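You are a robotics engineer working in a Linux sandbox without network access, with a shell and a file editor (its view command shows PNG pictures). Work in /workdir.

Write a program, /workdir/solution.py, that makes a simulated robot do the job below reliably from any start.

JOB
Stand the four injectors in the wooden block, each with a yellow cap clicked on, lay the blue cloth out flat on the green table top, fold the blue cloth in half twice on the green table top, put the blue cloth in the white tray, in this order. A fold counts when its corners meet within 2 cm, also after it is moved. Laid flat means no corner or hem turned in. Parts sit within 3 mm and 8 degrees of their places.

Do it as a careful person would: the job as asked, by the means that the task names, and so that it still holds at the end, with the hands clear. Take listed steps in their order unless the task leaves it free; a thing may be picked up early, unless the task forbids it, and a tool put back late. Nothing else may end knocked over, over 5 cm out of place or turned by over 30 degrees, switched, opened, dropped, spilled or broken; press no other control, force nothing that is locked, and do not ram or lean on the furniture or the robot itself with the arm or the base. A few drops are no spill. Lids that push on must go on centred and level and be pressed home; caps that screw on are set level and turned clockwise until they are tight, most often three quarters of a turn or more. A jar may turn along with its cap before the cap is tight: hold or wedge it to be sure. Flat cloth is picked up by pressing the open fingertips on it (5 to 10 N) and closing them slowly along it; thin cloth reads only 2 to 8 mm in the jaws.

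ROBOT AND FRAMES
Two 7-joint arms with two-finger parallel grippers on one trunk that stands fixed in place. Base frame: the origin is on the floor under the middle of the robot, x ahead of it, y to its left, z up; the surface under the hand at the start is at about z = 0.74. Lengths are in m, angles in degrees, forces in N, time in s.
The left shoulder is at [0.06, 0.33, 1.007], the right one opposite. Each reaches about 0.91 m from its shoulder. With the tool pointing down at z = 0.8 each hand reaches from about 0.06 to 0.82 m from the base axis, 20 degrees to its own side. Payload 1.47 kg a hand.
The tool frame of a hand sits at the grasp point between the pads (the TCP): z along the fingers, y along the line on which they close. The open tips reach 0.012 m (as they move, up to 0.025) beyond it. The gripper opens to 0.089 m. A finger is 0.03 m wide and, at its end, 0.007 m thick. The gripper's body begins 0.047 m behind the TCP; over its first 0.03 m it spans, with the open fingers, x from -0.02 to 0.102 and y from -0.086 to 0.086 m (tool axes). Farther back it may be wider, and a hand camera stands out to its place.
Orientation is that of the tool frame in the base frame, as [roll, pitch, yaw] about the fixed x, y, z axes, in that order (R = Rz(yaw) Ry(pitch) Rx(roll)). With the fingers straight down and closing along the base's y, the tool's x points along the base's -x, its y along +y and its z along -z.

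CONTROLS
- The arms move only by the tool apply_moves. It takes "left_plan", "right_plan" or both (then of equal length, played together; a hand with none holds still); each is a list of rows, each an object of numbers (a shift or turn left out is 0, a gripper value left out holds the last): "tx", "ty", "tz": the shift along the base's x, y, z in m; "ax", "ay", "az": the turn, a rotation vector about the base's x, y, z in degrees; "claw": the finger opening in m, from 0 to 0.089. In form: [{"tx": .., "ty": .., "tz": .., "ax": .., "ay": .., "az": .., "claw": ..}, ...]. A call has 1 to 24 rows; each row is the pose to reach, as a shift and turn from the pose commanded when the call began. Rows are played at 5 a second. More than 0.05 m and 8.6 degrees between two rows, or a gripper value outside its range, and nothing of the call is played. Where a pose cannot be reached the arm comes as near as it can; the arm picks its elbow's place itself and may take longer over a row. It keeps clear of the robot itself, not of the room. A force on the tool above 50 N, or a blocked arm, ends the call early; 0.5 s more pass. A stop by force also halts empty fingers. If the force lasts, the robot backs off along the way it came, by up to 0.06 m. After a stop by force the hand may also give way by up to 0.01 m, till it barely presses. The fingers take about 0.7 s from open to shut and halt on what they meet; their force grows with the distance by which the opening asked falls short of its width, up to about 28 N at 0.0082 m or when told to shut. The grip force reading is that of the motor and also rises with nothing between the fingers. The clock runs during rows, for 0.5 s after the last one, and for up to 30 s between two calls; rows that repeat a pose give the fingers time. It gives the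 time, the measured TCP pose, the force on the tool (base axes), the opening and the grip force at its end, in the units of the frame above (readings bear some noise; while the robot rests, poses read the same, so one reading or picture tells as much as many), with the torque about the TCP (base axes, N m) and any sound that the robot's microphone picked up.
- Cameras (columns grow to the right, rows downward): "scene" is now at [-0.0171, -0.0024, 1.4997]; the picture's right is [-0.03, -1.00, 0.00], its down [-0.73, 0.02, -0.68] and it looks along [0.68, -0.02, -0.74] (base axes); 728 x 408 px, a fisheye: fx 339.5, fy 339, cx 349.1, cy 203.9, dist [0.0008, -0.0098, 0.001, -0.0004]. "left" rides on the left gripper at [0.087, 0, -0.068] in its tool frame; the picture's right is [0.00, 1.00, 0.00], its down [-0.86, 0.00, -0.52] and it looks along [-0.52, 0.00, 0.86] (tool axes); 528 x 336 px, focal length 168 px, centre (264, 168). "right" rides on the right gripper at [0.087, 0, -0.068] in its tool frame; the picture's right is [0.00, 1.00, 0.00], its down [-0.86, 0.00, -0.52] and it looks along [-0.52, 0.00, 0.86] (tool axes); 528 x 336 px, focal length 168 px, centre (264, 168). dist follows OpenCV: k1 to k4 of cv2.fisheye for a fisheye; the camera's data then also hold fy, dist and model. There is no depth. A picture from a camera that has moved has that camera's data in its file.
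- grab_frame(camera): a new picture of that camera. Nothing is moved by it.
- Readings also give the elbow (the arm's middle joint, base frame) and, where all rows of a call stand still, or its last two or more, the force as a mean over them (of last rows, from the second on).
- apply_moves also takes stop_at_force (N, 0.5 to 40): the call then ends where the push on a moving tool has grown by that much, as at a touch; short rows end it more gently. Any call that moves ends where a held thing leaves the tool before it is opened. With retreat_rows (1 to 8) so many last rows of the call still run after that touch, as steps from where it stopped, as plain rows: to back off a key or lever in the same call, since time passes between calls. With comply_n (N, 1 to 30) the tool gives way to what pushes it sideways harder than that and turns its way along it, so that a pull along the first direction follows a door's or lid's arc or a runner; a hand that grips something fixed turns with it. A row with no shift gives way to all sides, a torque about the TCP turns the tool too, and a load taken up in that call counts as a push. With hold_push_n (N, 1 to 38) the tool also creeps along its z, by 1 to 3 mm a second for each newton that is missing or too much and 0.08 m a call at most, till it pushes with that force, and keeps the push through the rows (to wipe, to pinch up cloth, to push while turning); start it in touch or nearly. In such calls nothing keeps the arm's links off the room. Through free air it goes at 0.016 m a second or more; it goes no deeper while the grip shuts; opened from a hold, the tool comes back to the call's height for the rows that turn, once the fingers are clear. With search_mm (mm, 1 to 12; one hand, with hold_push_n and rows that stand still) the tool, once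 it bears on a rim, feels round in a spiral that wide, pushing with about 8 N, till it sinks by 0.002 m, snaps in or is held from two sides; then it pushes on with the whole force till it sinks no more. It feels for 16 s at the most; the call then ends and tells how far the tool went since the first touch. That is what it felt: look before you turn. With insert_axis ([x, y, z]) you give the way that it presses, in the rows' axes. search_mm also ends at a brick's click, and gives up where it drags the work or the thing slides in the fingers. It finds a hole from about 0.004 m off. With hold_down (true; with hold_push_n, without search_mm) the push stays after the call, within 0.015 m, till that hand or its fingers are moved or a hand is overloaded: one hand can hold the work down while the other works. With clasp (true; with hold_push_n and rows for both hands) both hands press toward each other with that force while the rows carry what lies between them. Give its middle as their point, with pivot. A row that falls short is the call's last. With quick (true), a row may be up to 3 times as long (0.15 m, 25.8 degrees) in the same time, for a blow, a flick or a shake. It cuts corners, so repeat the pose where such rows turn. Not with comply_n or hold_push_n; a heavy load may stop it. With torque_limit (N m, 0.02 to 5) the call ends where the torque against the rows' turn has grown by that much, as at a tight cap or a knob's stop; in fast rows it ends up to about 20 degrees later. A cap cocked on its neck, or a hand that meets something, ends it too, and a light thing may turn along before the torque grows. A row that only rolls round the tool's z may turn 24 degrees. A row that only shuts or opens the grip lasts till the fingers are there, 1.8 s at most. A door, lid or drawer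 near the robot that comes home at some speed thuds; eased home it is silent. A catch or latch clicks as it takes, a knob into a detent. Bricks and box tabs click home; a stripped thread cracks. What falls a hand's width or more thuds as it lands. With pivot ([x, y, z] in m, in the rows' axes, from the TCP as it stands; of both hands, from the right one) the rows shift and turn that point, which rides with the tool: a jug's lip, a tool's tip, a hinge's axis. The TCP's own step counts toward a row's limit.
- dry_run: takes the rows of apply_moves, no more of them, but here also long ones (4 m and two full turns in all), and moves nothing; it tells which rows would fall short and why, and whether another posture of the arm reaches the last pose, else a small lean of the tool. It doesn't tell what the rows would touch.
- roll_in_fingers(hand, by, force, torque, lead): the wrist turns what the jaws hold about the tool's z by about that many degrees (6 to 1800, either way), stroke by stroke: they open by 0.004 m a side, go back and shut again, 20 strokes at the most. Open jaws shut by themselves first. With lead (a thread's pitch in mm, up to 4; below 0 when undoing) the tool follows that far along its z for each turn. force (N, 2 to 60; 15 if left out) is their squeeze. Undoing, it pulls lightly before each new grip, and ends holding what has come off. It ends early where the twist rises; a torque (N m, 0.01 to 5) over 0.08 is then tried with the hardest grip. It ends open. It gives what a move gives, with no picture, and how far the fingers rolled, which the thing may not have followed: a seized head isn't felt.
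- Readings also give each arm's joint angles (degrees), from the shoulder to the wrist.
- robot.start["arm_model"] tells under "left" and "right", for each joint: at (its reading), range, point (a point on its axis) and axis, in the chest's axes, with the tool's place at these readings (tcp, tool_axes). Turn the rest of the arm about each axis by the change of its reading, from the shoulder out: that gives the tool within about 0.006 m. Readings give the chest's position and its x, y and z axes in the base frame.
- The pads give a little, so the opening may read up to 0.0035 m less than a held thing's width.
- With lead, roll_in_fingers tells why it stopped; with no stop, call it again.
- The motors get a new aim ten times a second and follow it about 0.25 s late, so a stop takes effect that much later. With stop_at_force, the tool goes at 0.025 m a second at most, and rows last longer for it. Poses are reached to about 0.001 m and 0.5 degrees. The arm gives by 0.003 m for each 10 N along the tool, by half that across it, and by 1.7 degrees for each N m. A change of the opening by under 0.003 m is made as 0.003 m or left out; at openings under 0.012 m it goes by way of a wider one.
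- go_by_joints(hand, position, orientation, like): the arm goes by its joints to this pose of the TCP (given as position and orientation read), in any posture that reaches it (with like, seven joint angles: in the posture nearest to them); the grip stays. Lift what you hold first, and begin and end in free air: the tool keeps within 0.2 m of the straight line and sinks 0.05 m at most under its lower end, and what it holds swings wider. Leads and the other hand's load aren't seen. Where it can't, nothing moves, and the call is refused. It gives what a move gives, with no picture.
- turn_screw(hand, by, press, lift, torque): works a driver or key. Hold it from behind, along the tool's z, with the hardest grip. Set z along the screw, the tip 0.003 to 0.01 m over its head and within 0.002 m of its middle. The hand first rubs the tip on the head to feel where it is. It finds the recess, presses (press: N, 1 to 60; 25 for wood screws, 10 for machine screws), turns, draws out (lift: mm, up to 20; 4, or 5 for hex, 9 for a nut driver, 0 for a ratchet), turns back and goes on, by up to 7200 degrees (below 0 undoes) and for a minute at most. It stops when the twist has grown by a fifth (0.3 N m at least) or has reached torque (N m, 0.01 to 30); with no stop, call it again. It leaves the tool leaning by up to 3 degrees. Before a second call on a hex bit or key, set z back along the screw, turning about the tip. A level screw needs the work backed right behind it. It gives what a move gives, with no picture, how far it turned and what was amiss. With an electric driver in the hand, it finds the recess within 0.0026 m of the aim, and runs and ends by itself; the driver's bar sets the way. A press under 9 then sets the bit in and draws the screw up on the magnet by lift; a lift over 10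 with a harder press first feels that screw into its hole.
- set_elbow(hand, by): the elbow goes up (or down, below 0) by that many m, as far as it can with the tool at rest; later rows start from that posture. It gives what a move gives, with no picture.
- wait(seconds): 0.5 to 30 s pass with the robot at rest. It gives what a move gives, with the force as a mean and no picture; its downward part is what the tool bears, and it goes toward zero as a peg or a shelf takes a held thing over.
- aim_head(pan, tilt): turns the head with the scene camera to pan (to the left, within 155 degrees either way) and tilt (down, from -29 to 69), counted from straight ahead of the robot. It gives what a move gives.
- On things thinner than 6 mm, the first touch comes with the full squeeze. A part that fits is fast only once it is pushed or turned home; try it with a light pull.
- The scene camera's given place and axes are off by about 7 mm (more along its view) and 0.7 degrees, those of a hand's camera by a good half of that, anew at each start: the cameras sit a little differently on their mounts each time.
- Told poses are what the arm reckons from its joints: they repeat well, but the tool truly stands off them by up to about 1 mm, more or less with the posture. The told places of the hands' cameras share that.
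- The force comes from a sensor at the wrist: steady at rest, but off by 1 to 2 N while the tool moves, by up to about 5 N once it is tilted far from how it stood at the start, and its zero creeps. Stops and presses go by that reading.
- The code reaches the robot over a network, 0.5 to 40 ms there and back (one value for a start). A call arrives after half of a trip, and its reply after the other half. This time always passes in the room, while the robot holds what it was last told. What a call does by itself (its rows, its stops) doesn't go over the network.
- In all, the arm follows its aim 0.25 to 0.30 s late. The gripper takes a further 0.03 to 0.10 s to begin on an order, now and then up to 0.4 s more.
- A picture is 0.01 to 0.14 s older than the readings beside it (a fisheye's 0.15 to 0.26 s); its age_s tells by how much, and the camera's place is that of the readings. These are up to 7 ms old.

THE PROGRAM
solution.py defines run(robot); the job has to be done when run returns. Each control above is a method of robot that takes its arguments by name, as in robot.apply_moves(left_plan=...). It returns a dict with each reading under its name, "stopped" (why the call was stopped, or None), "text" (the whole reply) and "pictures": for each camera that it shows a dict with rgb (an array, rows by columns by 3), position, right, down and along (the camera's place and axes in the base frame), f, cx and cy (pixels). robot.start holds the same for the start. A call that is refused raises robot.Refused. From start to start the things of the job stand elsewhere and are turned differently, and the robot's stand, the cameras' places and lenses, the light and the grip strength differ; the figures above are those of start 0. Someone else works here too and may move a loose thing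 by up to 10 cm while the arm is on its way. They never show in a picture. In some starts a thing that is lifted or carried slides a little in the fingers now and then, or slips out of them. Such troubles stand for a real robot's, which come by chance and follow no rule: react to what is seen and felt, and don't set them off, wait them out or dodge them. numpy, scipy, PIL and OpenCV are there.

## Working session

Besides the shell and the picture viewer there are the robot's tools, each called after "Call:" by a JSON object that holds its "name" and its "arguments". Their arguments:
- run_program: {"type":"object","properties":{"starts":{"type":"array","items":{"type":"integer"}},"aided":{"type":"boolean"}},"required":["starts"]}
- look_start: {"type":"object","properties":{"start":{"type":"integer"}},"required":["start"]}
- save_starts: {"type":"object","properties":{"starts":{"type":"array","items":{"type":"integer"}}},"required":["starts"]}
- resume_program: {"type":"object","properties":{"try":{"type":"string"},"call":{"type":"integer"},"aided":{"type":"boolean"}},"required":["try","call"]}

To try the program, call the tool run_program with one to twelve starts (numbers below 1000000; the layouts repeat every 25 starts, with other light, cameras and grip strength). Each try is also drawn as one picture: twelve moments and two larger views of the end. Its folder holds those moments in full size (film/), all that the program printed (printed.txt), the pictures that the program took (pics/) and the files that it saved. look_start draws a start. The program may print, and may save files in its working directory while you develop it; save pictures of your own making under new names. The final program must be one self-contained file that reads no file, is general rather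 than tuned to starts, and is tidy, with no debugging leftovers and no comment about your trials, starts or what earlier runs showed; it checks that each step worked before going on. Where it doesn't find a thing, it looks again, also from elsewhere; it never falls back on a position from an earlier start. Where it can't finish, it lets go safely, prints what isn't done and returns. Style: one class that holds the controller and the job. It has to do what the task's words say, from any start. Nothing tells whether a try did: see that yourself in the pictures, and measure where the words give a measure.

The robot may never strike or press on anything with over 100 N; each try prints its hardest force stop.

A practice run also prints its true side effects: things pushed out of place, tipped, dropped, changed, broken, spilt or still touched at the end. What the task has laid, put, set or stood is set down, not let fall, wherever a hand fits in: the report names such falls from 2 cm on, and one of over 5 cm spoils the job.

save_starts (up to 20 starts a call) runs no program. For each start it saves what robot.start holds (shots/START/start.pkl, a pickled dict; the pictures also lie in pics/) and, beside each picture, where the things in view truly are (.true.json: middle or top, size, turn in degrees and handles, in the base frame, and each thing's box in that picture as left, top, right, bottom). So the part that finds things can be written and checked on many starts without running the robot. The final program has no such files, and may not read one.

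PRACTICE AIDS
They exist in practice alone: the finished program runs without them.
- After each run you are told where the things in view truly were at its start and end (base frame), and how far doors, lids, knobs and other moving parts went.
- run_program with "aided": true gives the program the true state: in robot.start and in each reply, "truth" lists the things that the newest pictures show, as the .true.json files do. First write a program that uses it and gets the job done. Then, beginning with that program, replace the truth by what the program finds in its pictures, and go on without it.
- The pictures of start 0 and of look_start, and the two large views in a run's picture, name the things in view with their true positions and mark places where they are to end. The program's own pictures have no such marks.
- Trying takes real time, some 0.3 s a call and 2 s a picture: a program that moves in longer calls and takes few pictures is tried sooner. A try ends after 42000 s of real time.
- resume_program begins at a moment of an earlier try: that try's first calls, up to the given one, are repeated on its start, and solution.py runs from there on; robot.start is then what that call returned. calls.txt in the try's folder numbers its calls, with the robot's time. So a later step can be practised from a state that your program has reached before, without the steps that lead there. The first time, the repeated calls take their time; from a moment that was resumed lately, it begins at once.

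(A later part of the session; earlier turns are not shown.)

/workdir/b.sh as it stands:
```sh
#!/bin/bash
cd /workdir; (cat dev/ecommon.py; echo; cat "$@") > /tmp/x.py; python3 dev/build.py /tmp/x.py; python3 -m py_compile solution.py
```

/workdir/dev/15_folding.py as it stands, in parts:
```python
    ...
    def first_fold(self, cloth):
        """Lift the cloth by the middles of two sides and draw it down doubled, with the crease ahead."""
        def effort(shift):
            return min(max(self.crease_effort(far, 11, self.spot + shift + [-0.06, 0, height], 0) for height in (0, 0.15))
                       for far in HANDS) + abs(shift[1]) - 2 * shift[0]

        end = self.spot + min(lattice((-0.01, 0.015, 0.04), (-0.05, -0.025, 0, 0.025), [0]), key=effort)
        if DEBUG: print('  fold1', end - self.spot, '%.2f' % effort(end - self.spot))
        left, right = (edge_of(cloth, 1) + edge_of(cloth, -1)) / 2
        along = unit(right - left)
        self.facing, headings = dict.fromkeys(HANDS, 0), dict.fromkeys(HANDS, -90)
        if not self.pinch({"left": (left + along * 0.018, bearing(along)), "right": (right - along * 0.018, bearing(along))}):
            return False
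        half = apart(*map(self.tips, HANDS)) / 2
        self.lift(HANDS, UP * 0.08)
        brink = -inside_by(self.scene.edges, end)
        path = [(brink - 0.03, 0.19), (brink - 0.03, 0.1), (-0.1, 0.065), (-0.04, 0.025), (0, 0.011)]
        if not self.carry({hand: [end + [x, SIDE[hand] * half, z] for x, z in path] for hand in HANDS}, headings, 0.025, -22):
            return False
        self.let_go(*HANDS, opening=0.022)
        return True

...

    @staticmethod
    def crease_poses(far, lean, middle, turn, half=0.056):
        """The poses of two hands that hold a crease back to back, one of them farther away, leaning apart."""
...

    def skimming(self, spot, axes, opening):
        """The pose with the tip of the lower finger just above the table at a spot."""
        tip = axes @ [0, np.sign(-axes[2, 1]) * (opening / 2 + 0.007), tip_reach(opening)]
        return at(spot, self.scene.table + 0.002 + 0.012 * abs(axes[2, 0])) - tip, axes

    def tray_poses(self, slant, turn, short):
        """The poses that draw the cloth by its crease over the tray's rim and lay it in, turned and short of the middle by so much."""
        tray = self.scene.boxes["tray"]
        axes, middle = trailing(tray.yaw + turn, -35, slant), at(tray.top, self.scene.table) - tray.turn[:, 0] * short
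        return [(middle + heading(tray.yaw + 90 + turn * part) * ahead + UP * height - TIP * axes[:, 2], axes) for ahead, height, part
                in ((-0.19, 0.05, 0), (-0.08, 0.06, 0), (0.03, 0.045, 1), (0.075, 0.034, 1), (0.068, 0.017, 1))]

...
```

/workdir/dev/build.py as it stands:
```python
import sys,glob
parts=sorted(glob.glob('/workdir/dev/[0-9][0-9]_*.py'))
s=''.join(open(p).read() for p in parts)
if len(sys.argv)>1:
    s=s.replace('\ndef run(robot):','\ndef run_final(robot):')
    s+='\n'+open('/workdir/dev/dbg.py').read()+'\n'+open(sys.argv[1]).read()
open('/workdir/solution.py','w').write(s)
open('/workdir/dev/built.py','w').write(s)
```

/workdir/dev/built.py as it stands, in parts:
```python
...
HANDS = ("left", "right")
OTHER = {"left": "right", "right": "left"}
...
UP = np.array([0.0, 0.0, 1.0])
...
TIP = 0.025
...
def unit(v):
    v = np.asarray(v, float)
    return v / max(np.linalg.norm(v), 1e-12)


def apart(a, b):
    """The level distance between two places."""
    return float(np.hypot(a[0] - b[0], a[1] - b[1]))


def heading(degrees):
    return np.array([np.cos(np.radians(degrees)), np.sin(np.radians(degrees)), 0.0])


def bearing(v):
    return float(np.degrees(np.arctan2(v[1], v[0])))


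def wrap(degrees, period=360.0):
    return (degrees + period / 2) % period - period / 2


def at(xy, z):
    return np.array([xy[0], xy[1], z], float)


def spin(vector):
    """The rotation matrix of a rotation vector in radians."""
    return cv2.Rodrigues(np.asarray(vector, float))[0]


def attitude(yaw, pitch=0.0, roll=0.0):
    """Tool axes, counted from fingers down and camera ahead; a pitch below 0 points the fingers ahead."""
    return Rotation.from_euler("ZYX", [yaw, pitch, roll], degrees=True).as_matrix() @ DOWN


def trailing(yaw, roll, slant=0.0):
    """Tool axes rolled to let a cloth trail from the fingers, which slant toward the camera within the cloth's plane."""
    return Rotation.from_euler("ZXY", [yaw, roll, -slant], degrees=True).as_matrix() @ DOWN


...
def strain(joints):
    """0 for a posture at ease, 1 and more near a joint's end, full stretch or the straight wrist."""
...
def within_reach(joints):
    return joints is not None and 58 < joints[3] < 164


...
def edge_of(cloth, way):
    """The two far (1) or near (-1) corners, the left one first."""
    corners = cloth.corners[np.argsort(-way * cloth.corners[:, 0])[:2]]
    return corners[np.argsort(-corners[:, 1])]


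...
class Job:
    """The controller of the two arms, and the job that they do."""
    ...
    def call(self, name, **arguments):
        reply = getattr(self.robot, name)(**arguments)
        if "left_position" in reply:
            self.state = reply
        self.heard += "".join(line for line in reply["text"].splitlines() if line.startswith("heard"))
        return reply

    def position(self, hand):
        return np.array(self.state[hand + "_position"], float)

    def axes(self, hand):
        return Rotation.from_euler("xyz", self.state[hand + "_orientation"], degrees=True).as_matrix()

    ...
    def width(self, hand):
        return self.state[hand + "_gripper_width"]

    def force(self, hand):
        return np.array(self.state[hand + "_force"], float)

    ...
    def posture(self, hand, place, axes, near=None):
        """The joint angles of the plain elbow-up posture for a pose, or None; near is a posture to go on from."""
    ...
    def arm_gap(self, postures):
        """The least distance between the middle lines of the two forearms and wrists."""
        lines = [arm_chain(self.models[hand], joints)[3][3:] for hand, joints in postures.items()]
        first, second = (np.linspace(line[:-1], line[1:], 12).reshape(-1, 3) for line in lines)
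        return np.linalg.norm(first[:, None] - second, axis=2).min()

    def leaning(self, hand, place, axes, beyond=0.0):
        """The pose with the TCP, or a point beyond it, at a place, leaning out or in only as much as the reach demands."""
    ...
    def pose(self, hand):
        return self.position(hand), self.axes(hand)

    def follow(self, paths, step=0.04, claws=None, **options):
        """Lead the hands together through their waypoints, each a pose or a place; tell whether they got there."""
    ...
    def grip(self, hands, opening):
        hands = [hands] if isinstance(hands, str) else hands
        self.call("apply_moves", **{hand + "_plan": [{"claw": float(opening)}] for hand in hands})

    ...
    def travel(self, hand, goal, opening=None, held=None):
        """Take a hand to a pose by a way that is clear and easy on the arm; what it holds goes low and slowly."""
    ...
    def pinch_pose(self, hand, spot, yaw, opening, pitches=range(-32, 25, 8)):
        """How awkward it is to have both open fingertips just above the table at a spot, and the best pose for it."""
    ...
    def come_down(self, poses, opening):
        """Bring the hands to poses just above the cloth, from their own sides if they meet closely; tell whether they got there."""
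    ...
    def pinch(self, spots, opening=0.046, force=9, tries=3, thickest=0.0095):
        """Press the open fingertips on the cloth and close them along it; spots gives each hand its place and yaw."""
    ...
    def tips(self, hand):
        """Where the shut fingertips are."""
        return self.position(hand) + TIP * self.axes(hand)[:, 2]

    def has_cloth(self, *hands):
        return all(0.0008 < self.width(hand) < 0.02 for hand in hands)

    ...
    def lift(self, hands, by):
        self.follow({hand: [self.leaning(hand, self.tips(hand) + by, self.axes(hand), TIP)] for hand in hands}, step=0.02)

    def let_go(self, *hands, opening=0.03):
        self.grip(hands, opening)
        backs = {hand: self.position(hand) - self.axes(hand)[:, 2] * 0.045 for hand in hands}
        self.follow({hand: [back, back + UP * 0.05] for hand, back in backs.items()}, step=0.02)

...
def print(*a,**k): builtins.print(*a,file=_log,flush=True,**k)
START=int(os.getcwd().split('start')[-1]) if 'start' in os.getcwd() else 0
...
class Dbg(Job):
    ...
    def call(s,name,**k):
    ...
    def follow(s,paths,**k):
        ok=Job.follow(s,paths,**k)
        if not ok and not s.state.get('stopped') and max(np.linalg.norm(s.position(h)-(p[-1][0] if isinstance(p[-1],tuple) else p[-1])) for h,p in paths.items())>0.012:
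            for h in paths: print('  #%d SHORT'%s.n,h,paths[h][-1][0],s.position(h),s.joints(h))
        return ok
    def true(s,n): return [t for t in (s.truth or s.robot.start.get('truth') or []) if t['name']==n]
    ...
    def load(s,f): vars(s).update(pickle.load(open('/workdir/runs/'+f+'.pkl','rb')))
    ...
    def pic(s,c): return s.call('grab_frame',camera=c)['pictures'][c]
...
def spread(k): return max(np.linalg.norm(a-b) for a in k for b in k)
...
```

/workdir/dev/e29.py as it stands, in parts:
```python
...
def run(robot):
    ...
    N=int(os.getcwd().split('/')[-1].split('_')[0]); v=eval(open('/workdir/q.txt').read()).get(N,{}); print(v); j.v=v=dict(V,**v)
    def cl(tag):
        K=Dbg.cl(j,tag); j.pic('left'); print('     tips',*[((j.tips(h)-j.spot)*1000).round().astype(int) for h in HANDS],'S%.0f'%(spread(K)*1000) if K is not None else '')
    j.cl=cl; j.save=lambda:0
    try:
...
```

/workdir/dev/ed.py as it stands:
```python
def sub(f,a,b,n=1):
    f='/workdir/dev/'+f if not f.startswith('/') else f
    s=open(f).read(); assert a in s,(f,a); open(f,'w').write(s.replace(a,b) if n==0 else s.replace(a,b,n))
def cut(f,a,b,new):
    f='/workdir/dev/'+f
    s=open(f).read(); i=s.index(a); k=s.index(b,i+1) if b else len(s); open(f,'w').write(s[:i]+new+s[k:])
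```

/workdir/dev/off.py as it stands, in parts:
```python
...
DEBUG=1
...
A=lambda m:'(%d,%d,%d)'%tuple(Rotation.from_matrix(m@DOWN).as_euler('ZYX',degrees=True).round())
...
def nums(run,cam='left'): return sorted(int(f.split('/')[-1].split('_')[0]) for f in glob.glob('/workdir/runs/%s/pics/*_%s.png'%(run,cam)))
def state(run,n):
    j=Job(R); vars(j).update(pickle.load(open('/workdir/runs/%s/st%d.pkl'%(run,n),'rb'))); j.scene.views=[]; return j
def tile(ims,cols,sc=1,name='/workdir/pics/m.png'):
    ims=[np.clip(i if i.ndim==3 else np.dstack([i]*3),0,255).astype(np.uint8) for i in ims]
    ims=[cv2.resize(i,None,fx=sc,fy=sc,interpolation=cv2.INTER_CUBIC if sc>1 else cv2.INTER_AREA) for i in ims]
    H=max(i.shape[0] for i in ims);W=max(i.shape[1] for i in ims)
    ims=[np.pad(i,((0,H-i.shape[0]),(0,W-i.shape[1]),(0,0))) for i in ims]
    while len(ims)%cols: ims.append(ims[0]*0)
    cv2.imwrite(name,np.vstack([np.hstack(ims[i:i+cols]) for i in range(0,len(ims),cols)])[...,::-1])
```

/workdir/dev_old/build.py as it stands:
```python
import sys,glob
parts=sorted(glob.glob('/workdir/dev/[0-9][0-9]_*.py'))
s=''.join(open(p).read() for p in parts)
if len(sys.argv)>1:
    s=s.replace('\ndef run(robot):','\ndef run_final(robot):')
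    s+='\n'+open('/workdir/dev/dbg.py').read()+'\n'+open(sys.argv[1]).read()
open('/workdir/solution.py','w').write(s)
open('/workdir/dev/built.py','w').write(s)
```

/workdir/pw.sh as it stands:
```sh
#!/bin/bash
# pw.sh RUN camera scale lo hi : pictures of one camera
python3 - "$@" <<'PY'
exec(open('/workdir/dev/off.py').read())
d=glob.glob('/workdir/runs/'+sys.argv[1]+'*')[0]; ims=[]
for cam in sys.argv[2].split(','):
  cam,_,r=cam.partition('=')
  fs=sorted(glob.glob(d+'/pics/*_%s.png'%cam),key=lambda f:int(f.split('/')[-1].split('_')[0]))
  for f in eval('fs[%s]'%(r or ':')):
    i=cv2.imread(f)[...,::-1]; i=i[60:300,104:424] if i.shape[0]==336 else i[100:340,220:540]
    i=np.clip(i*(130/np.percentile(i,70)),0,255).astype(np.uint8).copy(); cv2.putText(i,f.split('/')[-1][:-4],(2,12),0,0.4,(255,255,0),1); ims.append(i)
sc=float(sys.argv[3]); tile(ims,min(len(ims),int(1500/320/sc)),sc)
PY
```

```bash
cd /workdir && cat > dev/e31.py <<'E'
FROM={126:('041',176),152:('051',241),157:('051',277),151:('051',409)}
def from_outline(o):
    c=Record(outline=o,middle=o.mean(0)); box=cv2.boxPoints(cv2.minAreaRect(o[:,:2].astype(np.float32)))
    c.frame=np.array(sorted((at(k,o[0,2]) for k in box),key=lambda k:bearing(k-c.middle))); sides=[unit(b-a) for a,b in zip(c.frame,np.roll(c.frame,-1,axis=0))]
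    c.corners=np.array([o[np.argmax(o@(a-b))] for a,b in zip(np.roll(sides,1,axis=0),sides)]); return c
def run(robot):
    j=Dbg(robot); j.load('%s_start%d/st%d'%(FROM[START][0],START,FROM[START][1])); j.scene.views=[]; j.save=lambda:0
    N=int(os.getcwd().split('/')[-1].split('_')[0]); v=eval(open('/workdir/q.txt').read()).get(N,{}); print('>',v)
    j.v=v=dict(dict(force=9,opening=0.068,lf=18,ln=4,df=0.02,dn=0.02,aside=0,split=0,lay=1,roll=0,speed=0.007),**v)
    try:
        cloth=from_outline(j.outline); j.pic('right'); K=np.array(j.true('blue cloth')[0]['own_corners']); o=np.argsort(-K[:,1]); order=sorted(o[:2],key=lambda i:-K[i,2])+sorted(o[2:],key=lambda i:K[i,2])
        I=lambda v:'(%s)'%','.join('%d'%round(x*1000) for x in v)
        def cl(tag,cam='left'):
            j.pic(cam); K=np.array(j.true('blue cloth')[0]['own_corners'])[order]; R=(K-at(j.o if j.o is not None else K[3],.74))@spin([0,0,np.radians(j.tn)])
            print('>',tag,'S%.0f'%(spread(K)*1000),*map(I,R),j.width('left'),j.width('right'),*(('F',j.force('left'),'T',np.array(j.state['left_torque']),'z%.1f'%(j.tips('left')[2]*1000-740),'r%.1f'%np.degrees(j.axes('left')[2,1])) if j.o is not None else ()))
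        corners, ends = edge_of(cloth, -1), edge_of(cloth, 1)
        across = unit(2 * (corners[0] - corners[1]) + ends[0] - ends[1])
        along, slope = np.cross(across, UP), ends.mean(axis=0) - corners.mean(axis=0)
        loose = corners.mean(axis=0) + across * (slope @ across / 3-v['aside'])
        closed = loose + along * (slope @ along); far,near='right','left'
        j.tn=bearing(along); j.o=loose
        P={far:j.pinch_pose(far,closed-along*v['df'],bearing(along),v['opening'],[v['lf']])[1],near:j.pinch_pose(near,loose+along*v['dn'],bearing(-along),v['opening'],[v['ln']])[1]}
        if not j.come_down(P,v['opening']): print('> no'); return
        j.call('apply_moves',left_plan=[{}]*3,right_plan=[{}]*3,hold_push_n=v['force']); cl('press')
        W=[*np.arange(v['opening']-v['speed'],0.0125,-v['speed']),0,0,0,0]
        for part in ([W[:3],W[3:6],W[6:]] if v['split'] else [W]):
            rows=[{"claw": float(w), "tx": 0.0002 * (-1) ** i} for i,w in enumerate(part)]
            j.call('apply_moves',left_plan=rows,right_plan=rows,hold_push_n=v['force']); cl('shut')
        j.o=None
        if not v['lay']: return
        j.follow({hand: [j.position(hand) + UP * 0.03] for hand in HANDS}, step=0.015)
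        turn,x,y=-12,0,0.03; half=apart(*map(j.tips,HANDS))/2; mid=at((loose+closed)/2,0.74)
        path = [(-0.23, 0.146), (-0.23, 0.133), (-0.13, 0.101), (-0.085, 0.071), (-0.04, 0.027), (-0.005, 0.012), (0, 0.009)]
        stops=[mid + UP * 0.15] + [j.spot + [x, y, height] + heading(turn + 90) * ahead for ahead, height in path]
        def PP(m):
            return {h:(m+heading(turn)*s*half-TIP*a[:,2],a) for h,s,a in ((far,1,attitude(turn,v['lf'])),(near,-1,attitude(turn+180,v['ln'])))}
        poses=[PP(s) for s in stops]
        j.follow({hand: [pose[hand] for pose in poses[:2]] for hand in HANDS}, step=0.03); j.tn=turn; j.call("set_elbow", hand=far, by=0.3); cl('hang')
        j.follow({hand: [pose[hand] for pose in poses[2:]] for hand in HANDS}, step=0.025); cl('laid')
        j.let_go(*HANDS, opening=0.022); cl('end')
    except Exception:
        import traceback; print('>',traceback.format_exc())
E
./b.sh dev/e31.py; echo "{54:{},55:dict(split=1,lay=0)}" > q.txt
cat > g.sh <<'E'
#!/bin/bash
for r in "$@"; do for d in /workdir/runs/${r}_*; do echo "== ${d##*/}"; grep -E "^>|STOP|SHORT|Error|other arm" $d/log.txt | sed -E 's/ +/ /g; s/\[ /[/g; s/ \]/]/g; s/^> //' | cut -c1-200; done; done
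E
chmod +x g.sh
```

```text
(no output)
```

Call:
{"name": "resume_program", "arguments": {"try": "051_start157", "call": 277, "aided": true}}

```text
start 157: the program ran to its end; ended at 667 s after 18 calls; force stops 0; side effects: none; picture: runs/054_start157/film.png
truly, at the start (base frame, m): tested injector middle [0.526, 0.408, 0.764], turned 25.0 degrees; tested injector middle [0.57, 0.348, 0.802], turned -90.0 degrees; tested injector middle [0.57, 0.302, 0.802], turned -90.0 degrees; tested injector middle [0.57, 0.256, 0.802], turned -90.0 degrees; yellow dust cap middle [0.361, 0.404, 0.759], turned 56.0 degrees; yellow dust cap middle [0.417, 0.417, 0.759], turned -14.0 degrees; yellow dust cap middle [0.423, 0.34, 0.759], turned 6.0 degrees; yellow dust cap middle [0.529, 0.365, 0.759], turned -113.0 degrees; blue cloth middle [0.448, -0.347, 0.76], its own corners [[0.546, -0.312, 0.741], [0.493, -0.415, 0.741], [0.369, -0.354, 0.741], [0.491, -0.298, 0.786]], 24% lying open; green table top top [0.67, 0.14, 0.74], turned -90.0 degrees; cloth tray top [0.778, 0.266, 0.744], turned -104.0 degrees; red peg middle [0.685, -0.205, 0.746], turned -4.0 degrees; carrying block middle [0.472, 0.325, 0.777], turned -90.0 degrees; yellow peg middle [0.685, -0.255, 0.746], turned 5.0 degrees; injector board middle [0.48, 0.325, 0.77], turned -90.0 degrees; peg tin middle [0.795, -0.225, 0.755], turned 0.0 degrees
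truly, at the end (base frame, m): tested injector middle [0.526, 0.408, 0.764], turned 25.0 degrees; tested injector middle [0.57, 0.348, 0.802], turned -90.0 degrees; tested injector middle [0.57, 0.302, 0.802], turned -90.0 degrees; tested injector middle [0.57, 0.256, 0.802], turned -90.0 degrees; blue cloth middle [0.466, -0.027, 0.744], its own corners [[0.379, -0.09, 0.741], [0.375, -0.086, 0.743], [0.375, -0.086, 0.745], [0.376, -0.065, 0.741]], 26% lying open; green table top top [0.67, 0.14, 0.74], turned -90.0 degrees; cloth tray top [0.778, 0.266, 0.744], turned -104.0 degrees; red peg middle [0.685, -0.205, 0.746], turned -4.0 degrees; carrying block middle [0.472, 0.325, 0.777], turned -90.0 degrees; yellow peg middle [0.685, -0.255, 0.746], turned 5.0 degrees; injector board middle [0.48, 0.325, 0.77], turned -90.0 degrees; peg tin middle [0.795, -0.225, 0.755], turned 0.0 degrees; white tray middle [0.778, 0.266, 0.751], turned -104.0 degrees
```

Call:
{"name": "resume_program", "arguments": {"try": "051_start157", "call": 277, "aided": true}}

```text
start 157: the program ran to its end; ended at 659 s after 13 calls; force stops 0; side effects: wiper is still touched; picture: runs/055_start157/film.png
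truly, at the start (base frame, m): tested injector middle [0.526, 0.408, 0.764], turned 25.0 degrees; tested injector middle [0.57, 0.348, 0.802], turned -90.0 degrees; tested injector middle [0.57, 0.302, 0.802], turned -90.0 degrees; tested injector middle [0.57, 0.256, 0.802], turned -90.0 degrees; yellow dust cap middle [0.361, 0.404, 0.759], turned 56.0 degrees; yellow dust cap middle [0.417, 0.417, 0.759], turned -14.0 degrees; yellow dust cap middle [0.423, 0.34, 0.759], turned 6.0 degrees; yellow dust cap middle [0.529, 0.365, 0.759], turned -113.0 degrees; blue cloth middle [0.448, -0.347, 0.76], its own corners [[0.546, -0.312, 0.741], [0.493, -0.415, 0.741], [0.369, -0.354, 0.741], [0.491, -0.298, 0.786]], 24% lying open; green table top top [0.67, 0.14, 0.74], turned -90.0 degrees; cloth tray top [0.778, 0.266, 0.744], turned -104.0 degrees; red peg middle [0.685, -0.205, 0.746], turned -4.0 degrees; carrying block middle [0.472, 0.325, 0.777], turned -90.0 degrees; yellow peg middle [0.685, -0.255, 0.746], turned 5.0 degrees; injector board middle [0.48, 0.325, 0.77], turned -90.0 degrees; peg tin middle [0.795, -0.225, 0.755], turned 0.0 degrees
truly, at the end (base frame, m): tested injector middle [0.526, 0.408, 0.764], turned 25.0 degrees; tested injector middle [0.57, 0.256, 0.802], turned -90.0 degrees; blue cloth middle [0.456, -0.035, 0.744], its own corners [[0.381, 0.095, 0.744], [0.384, -0.165, 0.741], [0.384, -0.163, 0.743], [0.38, 0.086, 0.744]], 42% lying open; red peg middle [0.685, -0.205, 0.746], turned -4.0 degrees; yellow peg middle [0.685, -0.255, 0.746], turned 5.0 degrees; peg tin middle [0.795, -0.225, 0.755], turned 0.0 degrees; injector board middle [0.48, 0.325, 0.77], turned -90.0 degrees; carrying block middle [0.472, 0.325,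 0.777], turned -90.0 degrees; white tray middle [0.778, 0.266, 0.751], turned -104.0 degrees
```

```bash
cd /workdir && ./g.sh 054 055 && ./pw.sh 055 left 1.15
```

```text
== 054_start157
{}
press S318 (-4,154,4) (-4,158,3) (0,-159,1) (1,-160,2) 0.0693 0.0689 F [-1.1 2.1 9.6] T [0.09 0.14 -0.02] z-2.3 r0.1
shut S260 (-3,121,4) (-1,129,4) (6,-131,1) (5,-130,3) 0.004 0.004 F [1.1 -0.1 8.4] T [-0.03 0.05 -0.02] z4.1 r-0.6
hang S29 (6,14,23) (13,20,6) (4,3,15) (0,0,23) 0.004 0.004
laid S24 (-2,21,1) (5,-2,1) (0,1,3) (0,0,4) 0.004 0.004
end S25 (-3,21,1) (5,-3,1) (0,0,3) (0,0,5) 0.022 0.022
== 055_start157
{'split': 1, 'lay': 0}
press S319 (-4,154,4) (-4,159,3) (-1,-159,1) (0,-160,2) 0.0693 0.0689 F [-1.7 1.6 10.5] T [0.1 0.15 0.] z-2.4 r0.1
shut S299 (-5,142,4) (-5,147,3) (2,-151,1) (3,-152,2) 0.0473 0.0473 F [0.3 1.3 10.] T [-0.01 0.07 -0.02] z2.2 r-0.0
shut S275 (-6,129,4) (-6,134,3) (3,-140,1) (4,-141,2) 0.026 0.0264 F [0.7 -0.1 9.8] T [0.05 0.08 -0.03] z4.1 r-0.3
shut S260 (-3,120,4) (-2,129,4) (4,-131,1) (4,-129,3) 0.004 0.0044 F [-0.2 -0.4 9.4] T [-0.02 0.06 -0.03] z3.9 r-0.3
```

View /workdir/pics/m.png

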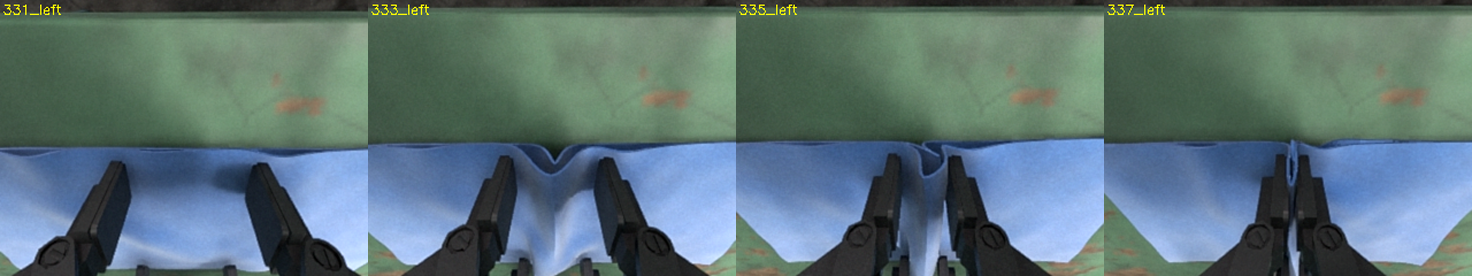

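```bash
cd /workdir && python3 - <<'E'
exec(open('dev/ed.py').read())
f='e31.py'
sub(f,"speed=0.007)","speed=0.007,bias=0,one=0,turn=-12,x=0,y=0.03,low=0.009)")
sub(f,"        if not j.come_down","        if v['one']: del P[far]\n        H=list(P); both=lambda r:{h+'_plan':r for h in H}\n        if not j.come_down")
sub(f,"left_plan=[{}]*3,right_plan=[{}]*3","**both([{}]*3)")
sub(f,"left_plan=rows,right_plan=rows","**both(rows)")
sub(f,'"tx": 0.0002 * (-1) ** i}','"tx": 0.0002 * (-1) ** i,"ty":float(v["bias"]*(v["opening"]-max(w,0.004))/2)}')
sub(f,"for hand in HANDS}","for hand in H}",0)
sub(f,"j.let_go(*HANDS","j.let_go(*H")
sub(f,"turn,x,y=-12,0,0.03; half=apart(*map(j.tips,HANDS))/2","turn,x,y=v['turn'],v['x'],v['y']; half=0 if v['one'] else apart(*map(j.tips,HANDS))/2")
sub(f,"(-0.005, 0.012), (0, 0.009)]","(-0.005, v['low']+0.003), (0, v['low'])]")
cut(f,"        def PP(m):","        j.follow({hand: [pose[hand] for pose in poses[:2]]","""        def PP(m,roll):
            r=spin(heading(turn)*np.radians(-roll))
            return {h:(m+heading(turn)*s*half-TIP*a[:,2],a) for h,s,a in ((far,1,r@attitude(turn,v['lf'])),(near,-1,r@attitude(turn+180,v['ln'])))}
        poses=[PP(s,r) for s,r in zip(stops,np.array([0,0,0,0.5,0.8,1,1,1])*v['roll'])]
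""")
sub(f,"""j.call("set_elbow", hand=far, by=0.3); cl('hang')""","""j.call("set_elbow", hand=far, by=0.3); cl('hang'); j.pic('scene')""")
sub(f,"cl('end')","cl('end'); j.pic('scene')")
E
cat > /tmp/k.py <<'E'
exec(open('/workdir/dev/off.py').read())
j=Job(R)
def eff(far,lf,ln,m,turn,roll,half=0.056):
    r=spin(heading(turn)*np.radians(-roll))
    P={h:(m+heading(turn)*s*half-TIP*a[:,2],a) for h,s,a in ((far,1,r@attitude(turn,lf)),(OTHER[far],-1,r@attitude(turn+180,ln)))}
    Q={h:j.posture(h,*p) for h,p in P.items()}
    if any(q is None for q in Q.values()): return 9
    return max(0.5,(0.185-j.arm_gap(Q))/0.035,*(strain(q)+(not within_reach(q)) for q in Q.values()))
for sx,sy in ((0.395,-0.1),(0.395,0.09),(0.495,-0.01),(0.595,-0.1),(0.595,0.09)):
  for roll in (0,30,45):
    o=[]
    for far in HANDS:
        b=min((eff(far,lf,22-lf,np.array([sx+x,sy+y,0.75]),turn,roll),lf,turn,x,y) for lf in (4,11,18) for turn in ((0,-12,-24,-36) if far=='right' else (0,12,24)) for x in (-0.05,0,0.05) for y in (0.03,-0.02))
        o.append('%s %.2f %s'%(far[0],b[0],b[1:]))
    print(sx,sy,roll,*o)
print([round(eff('right',18,4,np.array([0.49,0.02,0.75]),t,45),2) for t in (0,-12,-24,-36)])
E
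python3 /tmp/k.py
```

```text
0.395 -0.1 0 l 0.86 (18, 0, 0.05, 0.03) r 0.50 (18, -12, 0.05, -0.02)
0.395 -0.1 30 l 0.57 (18, 12, 0.05, 0.03) r 0.50 (18, -36, 0, 0.03)
0.395 -0.1 45 l 0.50 (18, 24, 0.05, -0.02) r 0.50 (4, -36, 0.05, -0.02)
0.395 0.09 0 l 0.50 (18, 12, 0.05, 0.03) r 0.86 (18, 0, 0.05, -0.02)
0.395 0.09 30 l 0.51 (18, 24, 0, 0.03) r 0.53 (18, -36, 0, -0.02)
0.395 0.09 45 l 0.50 (4, 12, 0, -0.02) r 1.75 (4, -36, -0.05, -0.02)
0.495 -0.01 0 l 0.60 (18, 0, 0, 0.03) r 0.57 (18, 0, 0, -0.02)
0.495 -0.01 30 l 0.56 (18, 24, -0.05, 0.03) r 0.50 (11, -36, -0.05, 0.03)
0.495 -0.01 45 l 0.50 (11, 24, 0, 0.03) r 1.65 (4, -12, -0.05, -0.02)
0.595 -0.1 0 l 1.17 (4, 0, -0.05, 0.03) r 0.50 (18, -12, -0.05, -0.02)
0.595 -0.1 30 l 0.51 (18, 24, 0, -0.02) r 0.62 (4, -36, -0.05, -0.02)
0.595 -0.1 45 l 0.52 (18, 24, -0.05, 0.03) r 2.25 (4, -12, -0.05, -0.02)
0.595 0.09 0 l 0.50 (18, 12, -0.05, 0.03) r 1.10 (11, -36, -0.05, -0.02)
0.595 0.09 30 l 0.58 (18, 24, -0.05, -0.02) r 9.00 (4, -36, -0.05, -0.02)
0.595 0.09 45 l 0.53 (11, 24, -0.05, -0.02) r 9.00 (4, -36, -0.05, -0.02)
[9, 9, 9, 9]
```

```bash
cd /workdir && python3 - <<'E'
exec(open('dev/ed.py').read())
f='e31.py'
sub(f,"far,near='right','left'","far=v['far']; near=OTHER[far]")
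sub(f,"speed=0.007,","speed=0.007,far='right',")
sub(f,"def cl(tag,cam='left'):\n","def cl(tag):\n            cam=near\n")
sub(f,"j.force('left'),'T',np.array(j.state['left_torque']),'z%.1f'%(j.tips('left')[2]*1000-740),'r%.1f'%np.degrees(j.axes('left')[2,1])","j.force(near),'T',j.state[near+'_torque'][0]")
E
./b.sh dev/e31.py; echo "{56:dict(far='left',turn=12,roll=45),57:dict(bias=1),58:dict(one=1,dn=0.06,ln=0,roll=45,turn=0)}" > q.txt
```

```text
(no output)
```

Call:
{"name": "resume_program", "arguments": {"try": "051_start157", "call": 277, "aided": true}}

```text
start 157: the program ran to its end; ended at 661 s after 20 calls; force stops 0; side effects: none; picture: runs/056_start157/film.png
truly, at the start (base frame, m): tested injector middle [0.526, 0.408, 0.764], turned 25.0 degrees; tested injector middle [0.57, 0.348, 0.802], turned -90.0 degrees; tested injector middle [0.57, 0.302, 0.802], turned -90.0 degrees; tested injector middle [0.57, 0.256, 0.802], turned -90.0 degrees; yellow dust cap middle [0.361, 0.404, 0.759], turned 56.0 degrees; yellow dust cap middle [0.417, 0.417, 0.759], turned -14.0 degrees; yellow dust cap middle [0.423, 0.34, 0.759], turned 6.0 degrees; yellow dust cap middle [0.529, 0.365, 0.759], turned -113.0 degrees; blue cloth middle [0.448, -0.347, 0.76], its own corners [[0.546, -0.312, 0.741], [0.493, -0.415, 0.741], [0.369, -0.354, 0.741], [0.491, -0.298, 0.786]], 24% lying open; green table top top [0.67, 0.14, 0.74], turned -90.0 degrees; cloth tray top [0.778, 0.266, 0.744], turned -104.0 degrees; red peg middle [0.685, -0.205, 0.746], turned -4.0 degrees; carrying block middle [0.472, 0.325, 0.777], turned -90.0 degrees; yellow peg middle [0.685, -0.255, 0.746], turned 5.0 degrees; injector board middle [0.48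, 0.325, 0.77], turned -90.0 degrees; peg tin middle [0.795, -0.225, 0.755], turned 0.0 degrees
truly, at the end (base frame, m): tested injector middle [0.526, 0.408, 0.764], turned 25.0 degrees; tested injector middle [0.57, 0.348, 0.802], turned -90.0 degrees; tested injector middle [0.57, 0.302, 0.802], turned -90.0 degrees; tested injector middle [0.57, 0.256, 0.802], turned -90.0 degrees; yellow dust cap middle [0.361, 0.404, 0.759], turned 56.0 degrees; yellow dust cap middle [0.417, 0.417, 0.759], turned -14.0 degrees; yellow dust cap middle [0.423, 0.34, 0.759], turned 6.0 degrees; yellow dust cap middle [0.529, 0.365, 0.759], turned -113.0 degrees; blue cloth middle [0.489, -0.143, 0.758], its own corners [[0.428, -0.176, 0.743], [0.442, -0.174, 0.741], [0.439, -0.2, 0.744], [0.425, -0.166, 0.741]], 23% lying open; green table top top [0.67, 0.14, 0.74], turned -90.0 degrees; cloth tray top [0.778, 0.266, 0.744], turned -104.0 degrees; red peg middle [0.685, -0.205, 0.746], turned -4.0 degrees; yellow peg middle [0.685, -0.255, 0.746], turned 5.0 degrees; peg tin middle [0.795, -0.225, 0.755], turned 0.0 degrees
```

Call:
{"name": "resume_program", "arguments": {"try": "051_start157", "call": 277, "aided": true}}

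```text
start 157: the program ran to its end; ended at 665 s after 20 calls; force stops 0; side effects: none; picture: runs/057_start157/film.png
truly, at the start (base frame, m): tested injector middle [0.526, 0.408, 0.764], turned 25.0 degrees; tested injector middle [0.57, 0.348, 0.802], turned -90.0 degrees; tested injector middle [0.57, 0.302, 0.802], turned -90.0 degrees; tested injector middle [0.57, 0.256, 0.802], turned -90.0 degrees; yellow dust cap middle [0.361, 0.404, 0.759], turned 56.0 degrees; yellow dust cap middle [0.417, 0.417, 0.759], turned -14.0 degrees; yellow dust cap middle [0.423, 0.34, 0.759], turned 6.0 degrees; yellow dust cap middle [0.529, 0.365, 0.759], turned -113.0 degrees; blue cloth middle [0.448, -0.347, 0.76], its own corners [[0.546, -0.312, 0.741], [0.493, -0.415, 0.741], [0.369, -0.354, 0.741], [0.491, -0.298, 0.786]], 24% lying open; green table top top [0.67, 0.14, 0.74], turned -90.0 degrees; cloth tray top [0.778, 0.266, 0.744], turned -104.0 degrees; red peg middle [0.685, -0.205, 0.746], turned -4.0 degrees; carrying block middle [0.472, 0.325, 0.777], turned -90.0 degrees; yellow peg middle [0.685, -0.255, 0.746], turned 5.0 degrees; injector board middle [0.48, 0.325, 0.77], turned -90.0 degrees; peg tin middle [0.795, -0.225, 0.755], turned 0.0 degrees
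truly, at the end (base frame, m): tested injector middle [0.526, 0.408, 0.764], turned 25.0 degrees; tested injector middle [0.57, 0.348, 0.802], turned -90.0 degrees; tested injector middle [0.57, 0.302, 0.802], turned -90.0 degrees; tested injector middle [0.57, 0.256, 0.802], turned -90.0 degrees; blue cloth middle [0.465, -0.028, 0.744], its own corners [[0.382, -0.095, 0.741], [0.374, -0.088, 0.743], [0.375, -0.086, 0.745], [0.376, -0.069, 0.741]], 26% lying open; green table top top [0.67, 0.14, 0.74], turned -90.0 degrees; cloth tray top [0.778, 0.266, 0.744], turned -104.0 degrees; red peg middle [0.685, -0.205, 0.746], turned -4.0 degrees; carrying block middle [0.472, 0.325, 0.777], turned -90.0 degrees; yellow peg middle [0.685, -0.255, 0.746], turned 5.0 degrees; injector board middle [0.48, 0.325, 0.77], turned -90.0 degrees; peg tin middle [0.795, -0.225, 0.755], turned 0.0 degrees; white tray middle [0.778, 0.266, 0.751], turned -104.0 degrees
```

Call:
{"name": "resume_program", "arguments": {"try": "051_start157", "call": 277, "aided": true}}

```text
start 157: the program ran to its end; ended at 682 s after 25 calls; force stops 0; side effects: none; picture: runs/058_start157/film.png
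truly, at the start (base frame, m): tested injector middle [0.526, 0.408, 0.764], turned 25.0 degrees; tested injector middle [0.57, 0.348, 0.802], turned -90.0 degrees; tested injector middle [0.57, 0.302, 0.802], turned -90.0 degrees; tested injector middle [0.57, 0.256, 0.802], turned -90.0 degrees; yellow dust cap middle [0.361, 0.404, 0.759], turned 56.0 degrees; yellow dust cap middle [0.417, 0.417, 0.759], turned -14.0 degrees; yellow dust cap middle [0.423, 0.34, 0.759], turned 6.0 degrees; yellow dust cap middle [0.529, 0.365, 0.759], turned -113.0 degrees; blue cloth middle [0.448, -0.347, 0.76], its own corners [[0.546, -0.312, 0.741], [0.493, -0.415, 0.741], [0.369, -0.354, 0.741], [0.491, -0.298, 0.786]], 24% lying open; green table top top [0.67, 0.14, 0.74], turned -90.0 degrees; cloth tray top [0.778, 0.266, 0.744], turned -104.0 degrees; red peg middle [0.685, -0.205, 0.746], turned -4.0 degrees; carrying block middle [0.472, 0.325, 0.777], turned -90.0 degrees; yellow peg middle [0.685, -0.255, 0.746], turned 5.0 degrees; injector board middle [0.48, 0.325, 0.77], turned -90.0 degrees; peg tin middle [0.795, -0.225, 0.755], turned 0.0 degrees
truly, at the end (base frame, m): tested injector middle [0.526, 0.408, 0.764], turned 25.0 degrees; blue cloth middle [0.492, -0.033, 0.744], its own corners [[0.413, -0.105, 0.741], [0.416, -0.108, 0.744], [0.414, -0.105, 0.746], [0.415, -0.097, 0.741]], 26% lying open; cloth tray top [0.778, 0.266, 0.744], turned -104.0 degrees; carrying block middle [0.472, 0.325, 0.777], turned -90.0 degrees; injector board middle [0.48, 0.325, 0.77], turned -90.0 degrees; red peg middle [0.685, -0.205, 0.746], turned -4.0 degrees; white tray middle [0.778, 0.266, 0.751], turned -104.0 degrees; yellow peg middle [0.685, -0.255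, 0.746], turned 5.0 degrees; peg tin middle [0.795, -0.225, 0.755], turned 0.0 degrees
```

```bash
cd /workdir && ./g.sh 056 057 058 && ./pw.sh 058 left,scene 1.15
```

```text
== 056_start157
{'far': 'left', 'turn': 12, 'roll': 45}
press S318 (-3,154,4) (-3,159,4) (-1,-158,1) (0,-159,2) 0.0689 0.0693 F [-2.8 -1.9 10.8] T 0.0
shut S255 (-2,124,4) (-2,129,3) (-1,-125,1) (0,-126,2) 0.0044 0.0044 F [-0.3 -1. 8.7] T 0.15
 #11 SHORT left [0.5893 -0.1925 0.9098] [0.5522 -0.1042 0.9113] [35.8 66.7 1.9 21.8 11.8 103.3 50.2]
 #11 SHORT right [0.4733 -0.2171 0.9109] [0.4429 -0.1439 0.9134] [33. -7.3 -6.3 135.3 -3.1 48. -163.4]
hang S30 (1,26,30) (0,30,22) (4,14,19) (0,0,25) 0.0044 0.0044
 #15 SHORT left [0.538 0.049 0.7658] [0.5516 -0.1055 0.9112] [35.8 65.5 2.3 24. 11.5 102.2 50.2]
 #15 SHORT right [0.4218 0.0251 0.7666] [0.4509 -0.1624 0.9091] [31.7 -7.2 -8. 136. -2.5 46.8 -166.8]
laid S30 (-5,26,26) (-6,29,18) (-1,16,15) (0,0,20) 0.0044 0.0044
 #18 SHORT left 0.5655556808097363 [0.5518 -0.1037 0.9125] [35.2 64. 4. 26.6 10.1 101.2 50.3]
 #18 SHORT right 0.4481237784556906 [0.4498 -0.1628 0.9238] [31.7 -8.4 -8. 134.5 -2.4 50. -166.9]
end S37 (-7,36,1) (-6,26,3) (8,25,1) (0,0,4) 0.0216 0.0224
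== 057_start157
{'bias': 1}
press S319 (-4,154,4) (-4,159,3) (0,-159,1) (0,-160,2) 0.0689 0.0689 F [-1.7 1.8 9.1] T 0.11
shut S255 (-5,151,5) (-5,156,4) (3,-99,1) (4,-99,3) 0.004 0.004 F [0.7 -2.1 8.1] T -0.05
hang S31 (10,17,23) (13,23,5) (3,6,16) (0,0,21) 0.004 0.004
laid S27 (-3,17,1) (9,-7,1) (-1,-1,3) (0,0,5) 0.0044 0.0044
end S27 (-3,17,1) (9,-7,1) (-1,-2,3) (0,0,5) 0.022 0.0224
== 058_start157
{'one': 1, 'dn': 0.06, 'ln': 0, 'roll': 45, 'turn': 0}
 #3 TEXT left hand out of reach, approached as far as the arm can: row 6 (row 6: the arm would meet the other arm; short by 0.014 m and 8.0 degrees)
 #3 SHORT left [0.4415 -0.0345 0.835] [0.4354 0.023 0.8881] [38.1 8.2 0.9 120.7 0.7 51.1 -104.1]
press S318 (-4,154,4) (-3,158,3) (-1,-159,1) (0,-160,2) 0.0689 0.0884 F [-1.4 1.9 9.2] T 0.06
shut S251 (-5,120,4) (-5,124,4) (-2,-126,1) (-1,-127,2) 0.004 0.0884 F [0.2 1.9 8.5] T 0.04
hang S14 (10,9,26) (2,10,24) (7,1,21) (0,0,28) 0.004 0.0884
laid S11 (1,8,1) (-1,0,1) (2,-3,4) (0,0,5) 0.0035 0.0884
end S11 (1,8,1) (-1,0,1) (2,-3,4) (0,0,6) 0.0216 0.0884
```

View /workdir/pics/m.png

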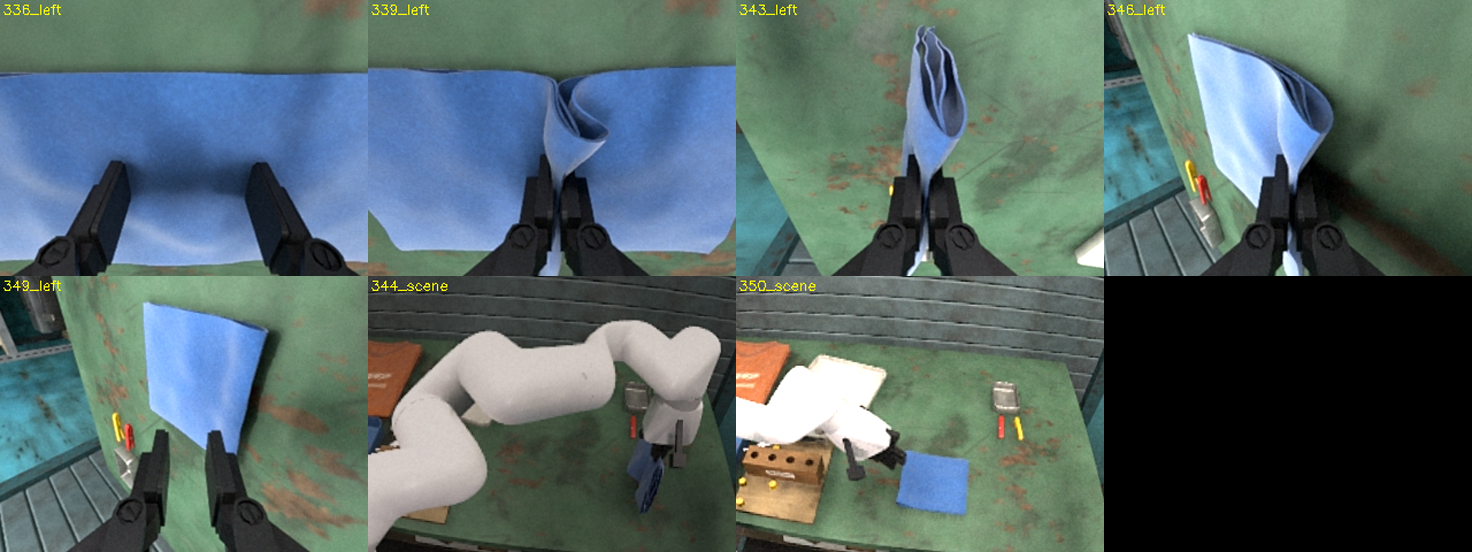

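```bash
cd /workdir && python3 - <<'E'
exec(open('dev/ed.py').read())
f='15_folding.py'
cut(f,"        def effort(shift):","        left, right = (edge_of","        end = self.spot + [0.015, 0, 0]\n")
cut(f,"    @staticmethod\n    def crease_poses","    def skimming",'''    def trail(self, stops, yaw):
        """The left hand's poses with a crease in its fingertips, at places that each come with a roll."""
        return [self.leaning("left", place, trailing(yaw, -roll), TIP) for place, roll in stops]

    def second_fold(self, cloth):
        """Lift the doubled cloth by its middle and draw it down doubled again, with the crease to the left."""
        corners, ends = edge_of(cloth, -1), edge_of(cloth, 1)
        across = unit(corners[0] - corners[1] + ends[0] - ends[1])
        middle = 0.6 * corners.mean(axis=0) + 0.4 * ends.mean(axis=0) - across * 0.002
        if not self.pinch({"left": (middle, bearing(across) - 90, (0, -6, 6))}, 0.068, tries=1) or self.width("left") < 0.003:
            return False
        end = self.spot + [np.clip(0.48 - self.spot[0], -0.06, 0.03), 0.03, 0]
        path = [(-0.23, 0.146, 0), (-0.23, 0.133, 0), (-0.13, 0.101, 22), (-0.085, 0.071, 36), (-0.04, 0.027, 45), (-0.005, 0.012, 45), (0, 0.009, 45)]
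        self.lift(["left"], UP * 0.14)
        self.follow({"left": self.trail([(end + [0, y, z], roll) for y, z, roll in path[:1]], 0)}, step=0.025)
        self.cl("hang2", "left")
        self.follow({"left": self.trail([(end + [0, y, z], roll) for y, z, roll in path[1:]], 0)}, step=0.025)
        self.let_go("left", opening=0.022)
        return True

''')
cut(f,"    def tray_poses",None,'''    def tray_poses(self, turn, short):
        """The poses that draw the cloth by its crease over the tray's rim and lay it in, turned and short of the middle by so much."""
        tray = self.scene.boxes["tray"]
        middle = at(tray.top, self.scene.table) - tray.turn[:, 0] * short
        path = (-0.19, 0.05, 0), (-0.08, 0.06, 0), (0.03, 0.045, 1), (0.075, 0.034, 1), (0.068, 0.017, 1)
        return self.trail([(middle + heading(tray.yaw + 90 + turn * part) * ahead + UP * height, 35) for ahead, height, part in path], tray.yaw + turn)

    def put_in_tray(self, cloth):
        """Take the folded cloth by its crease, draw it over the tray's rim and lay it in."""
        yaw = wrap(bearing(cloth.frame[1] - cloth.frame[0]), 90)
        along, outward = heading(yaw), heading(yaw + 90)
        offsets = cloth.outline - cloth.middle
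        crease = cloth.middle + outward * ((offsets[np.abs(offsets @ along) < 0.02] @ outward).max() - self.v["under"])

        def effort(choice):
            return max(abs(axes[2, 0]) for _, axes in self.tray_poses(*choice)) + choice[0] / 100 + choice[1] * 5

        turn, short = min(product((0, 6, 12), (0, 0.015)), key=effort)
        place, axes = self.skimming(crease, trailing(yaw, -48), 0.036)
        self.travel("left", (place + outward * 0.03 + UP * 0.06, axes), 0.036)
        self.follow({"left": [place + outward * 0.03, place]}, step=0.012)
        self.grip("left", 0)
        if DEBUG: print('  retake', turn, short, '%.2f' % effort((turn, short)), 0, self.width("left"), self.force("left"))
        self.cl("shut", "left")
        self.follow({"left": [place + outward * 0.025 + UP * 0.015, *self.tray_poses(turn, short)[:1]]}, step=0.022)
        self.cl("side", "left")
        self.follow({"left": self.tray_poses(turn, short)[1:]}, step=0.022)
        held = self.has_cloth("left")
        self.let_go("left", opening=0.022)
        return held
''')
E
cat > /tmp/k.py <<'E'
exec(open('/workdir/dev/off.py').read())
import re
for d in sorted(glob.glob('/workdir/runs/051*')):
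    f=sorted(glob.glob(d+'/st*.pkl'))[0]; j=state(d.split('/')[-1],int(re.findall(r'st(\d+).pkl',f)[0])); t=j.scene.boxes['tray']
    end=j.spot+[np.clip(0.48-j.spot[0],-0.06,0.03),0.03,0]
    path = [(-0.23, 0.146, 0), (-0.13, 0.101, 22), (0, 0.009, 45)]
    P=j.trail([(end+[0,y,z],r) for y,z,r in path],0)
    print(d[-3:],j.spot[:2],t.top[:2],round(t.yaw),'pinch %.1f'%j.pinch_pose('left',j.spot+[-0.05,0,0],0,0.068,(0,-6,6))[0],*[A(a) for _,a in P[:2]],'|',*['%d'%np.degrees(np.arcsin(max(abs(a[2,0]) for _,a in j.tray_poses(*c)))) for c in ((0,0),(0,0.015),(12,0.015),(25,0.005),(0,0.035))])
E
python3 /tmp/k.py
```

```text
150 [0.445 0.06 ] [0.72  0.363] -7 pinch 0.9 (0,0,0) (0,0,-22) | 11 11 0 0 3
151 [ 0.495 -0.05 ] [0.739 0.276] 0 pinch 0.9 (0,-5,-6) (0,0,-22) | 3 0 0 0 0
152 [ 0.445 -0.   ] [0.727 0.295] -13 pinch 0.9 (0,0,0) (0,0,-22) | 15 11 0 0 7
153 [ 0.445 -0.076] [0.694 0.217] -2 pinch 0.9 (1,-7,-10) (0,0,-22) | 0 0 0 0 0
154 [0.59  0.021] [0.84  0.376] 0 pinch 0.9 (0,-3,-3) (0,0,-22) | 43 35 23 11 31
156 [ 0.399 -0.055] [0.656 0.263] 1 pinch 0.9 (0,-2,-3) (0,0,-22) | 0 0 0 0 0
157 [ 0.481 -0.01 ] [0.779 0.266] -14 pinch 0.9 (0,-2,-3) (0,0,-22) | 27 23 11 0 19
158 [0.59  0.001] [0.838 0.326] 0 pinch 0.9 (0,-5,-6) (0,0,-22) | 35 31 19 7 23
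159 [ 0.44  -0.076] [0.732 0.179] -23 pinch 0.9 (1,-7,-10) (0,0,-22) | 19 15 3 0 11
161 [ 0.595 -0.11 ] [0.869 0.182] -12 pinch 0.9 (3,-16,-23) (0,0,-22) | 67 55 35 25 43
163 [ 0.59  -0.113] [0.869 0.194] 3 pinch 0.9 (3,-16,-23) (0,0,-22) | 59 59 49 37 58
164 [ 0.485 -0.064] [0.77 0.21] -13 pinch 0.9 (1,-7,-10) (0,0,-22) | 23 19 7 0 11
```

```bash
cd /workdir && for d in runs/051*; do echo -n "${d: -3} "; grep -B1 '^mis2' $d/log.txt | head -1 | awk '{printf "%s ", $6}'; grep retake $d/log.txt | awk '{print $2,$6}'; done; python3 - <<'E'
exec(open('dev/off.py').read())
import re
ims=[]
for s in (151,153,154,156,157,158,161,163):
    r='051_start%d'%s; n=nums(r,'left')
    for k in (-4,-3):
        i=pic(r,n[k])['rgb'][100:280,144:384]; i=np.clip(i*(130/np.percentile(i,70)),0,255).astype(np.uint8).copy(); cv2.putText(i,str(s),(2,12),0,0.4,(255,255,0),1); ims.append(i)
tile(ims,4,1.5)
E
```

```text
150 151 0.762 0 0.0032
152 0.762 12 0.0032
153 0.756 0 0.0
154 0.768 24 0.002
156 0.773 0 0.002
157 0.757 20 0.0024
158 0.756 24 0.002
159 0.77 16 0.0029
161 0.755 20 0.0024
163 0.774 36 0.0033
164 0.765 16 0.0032
```

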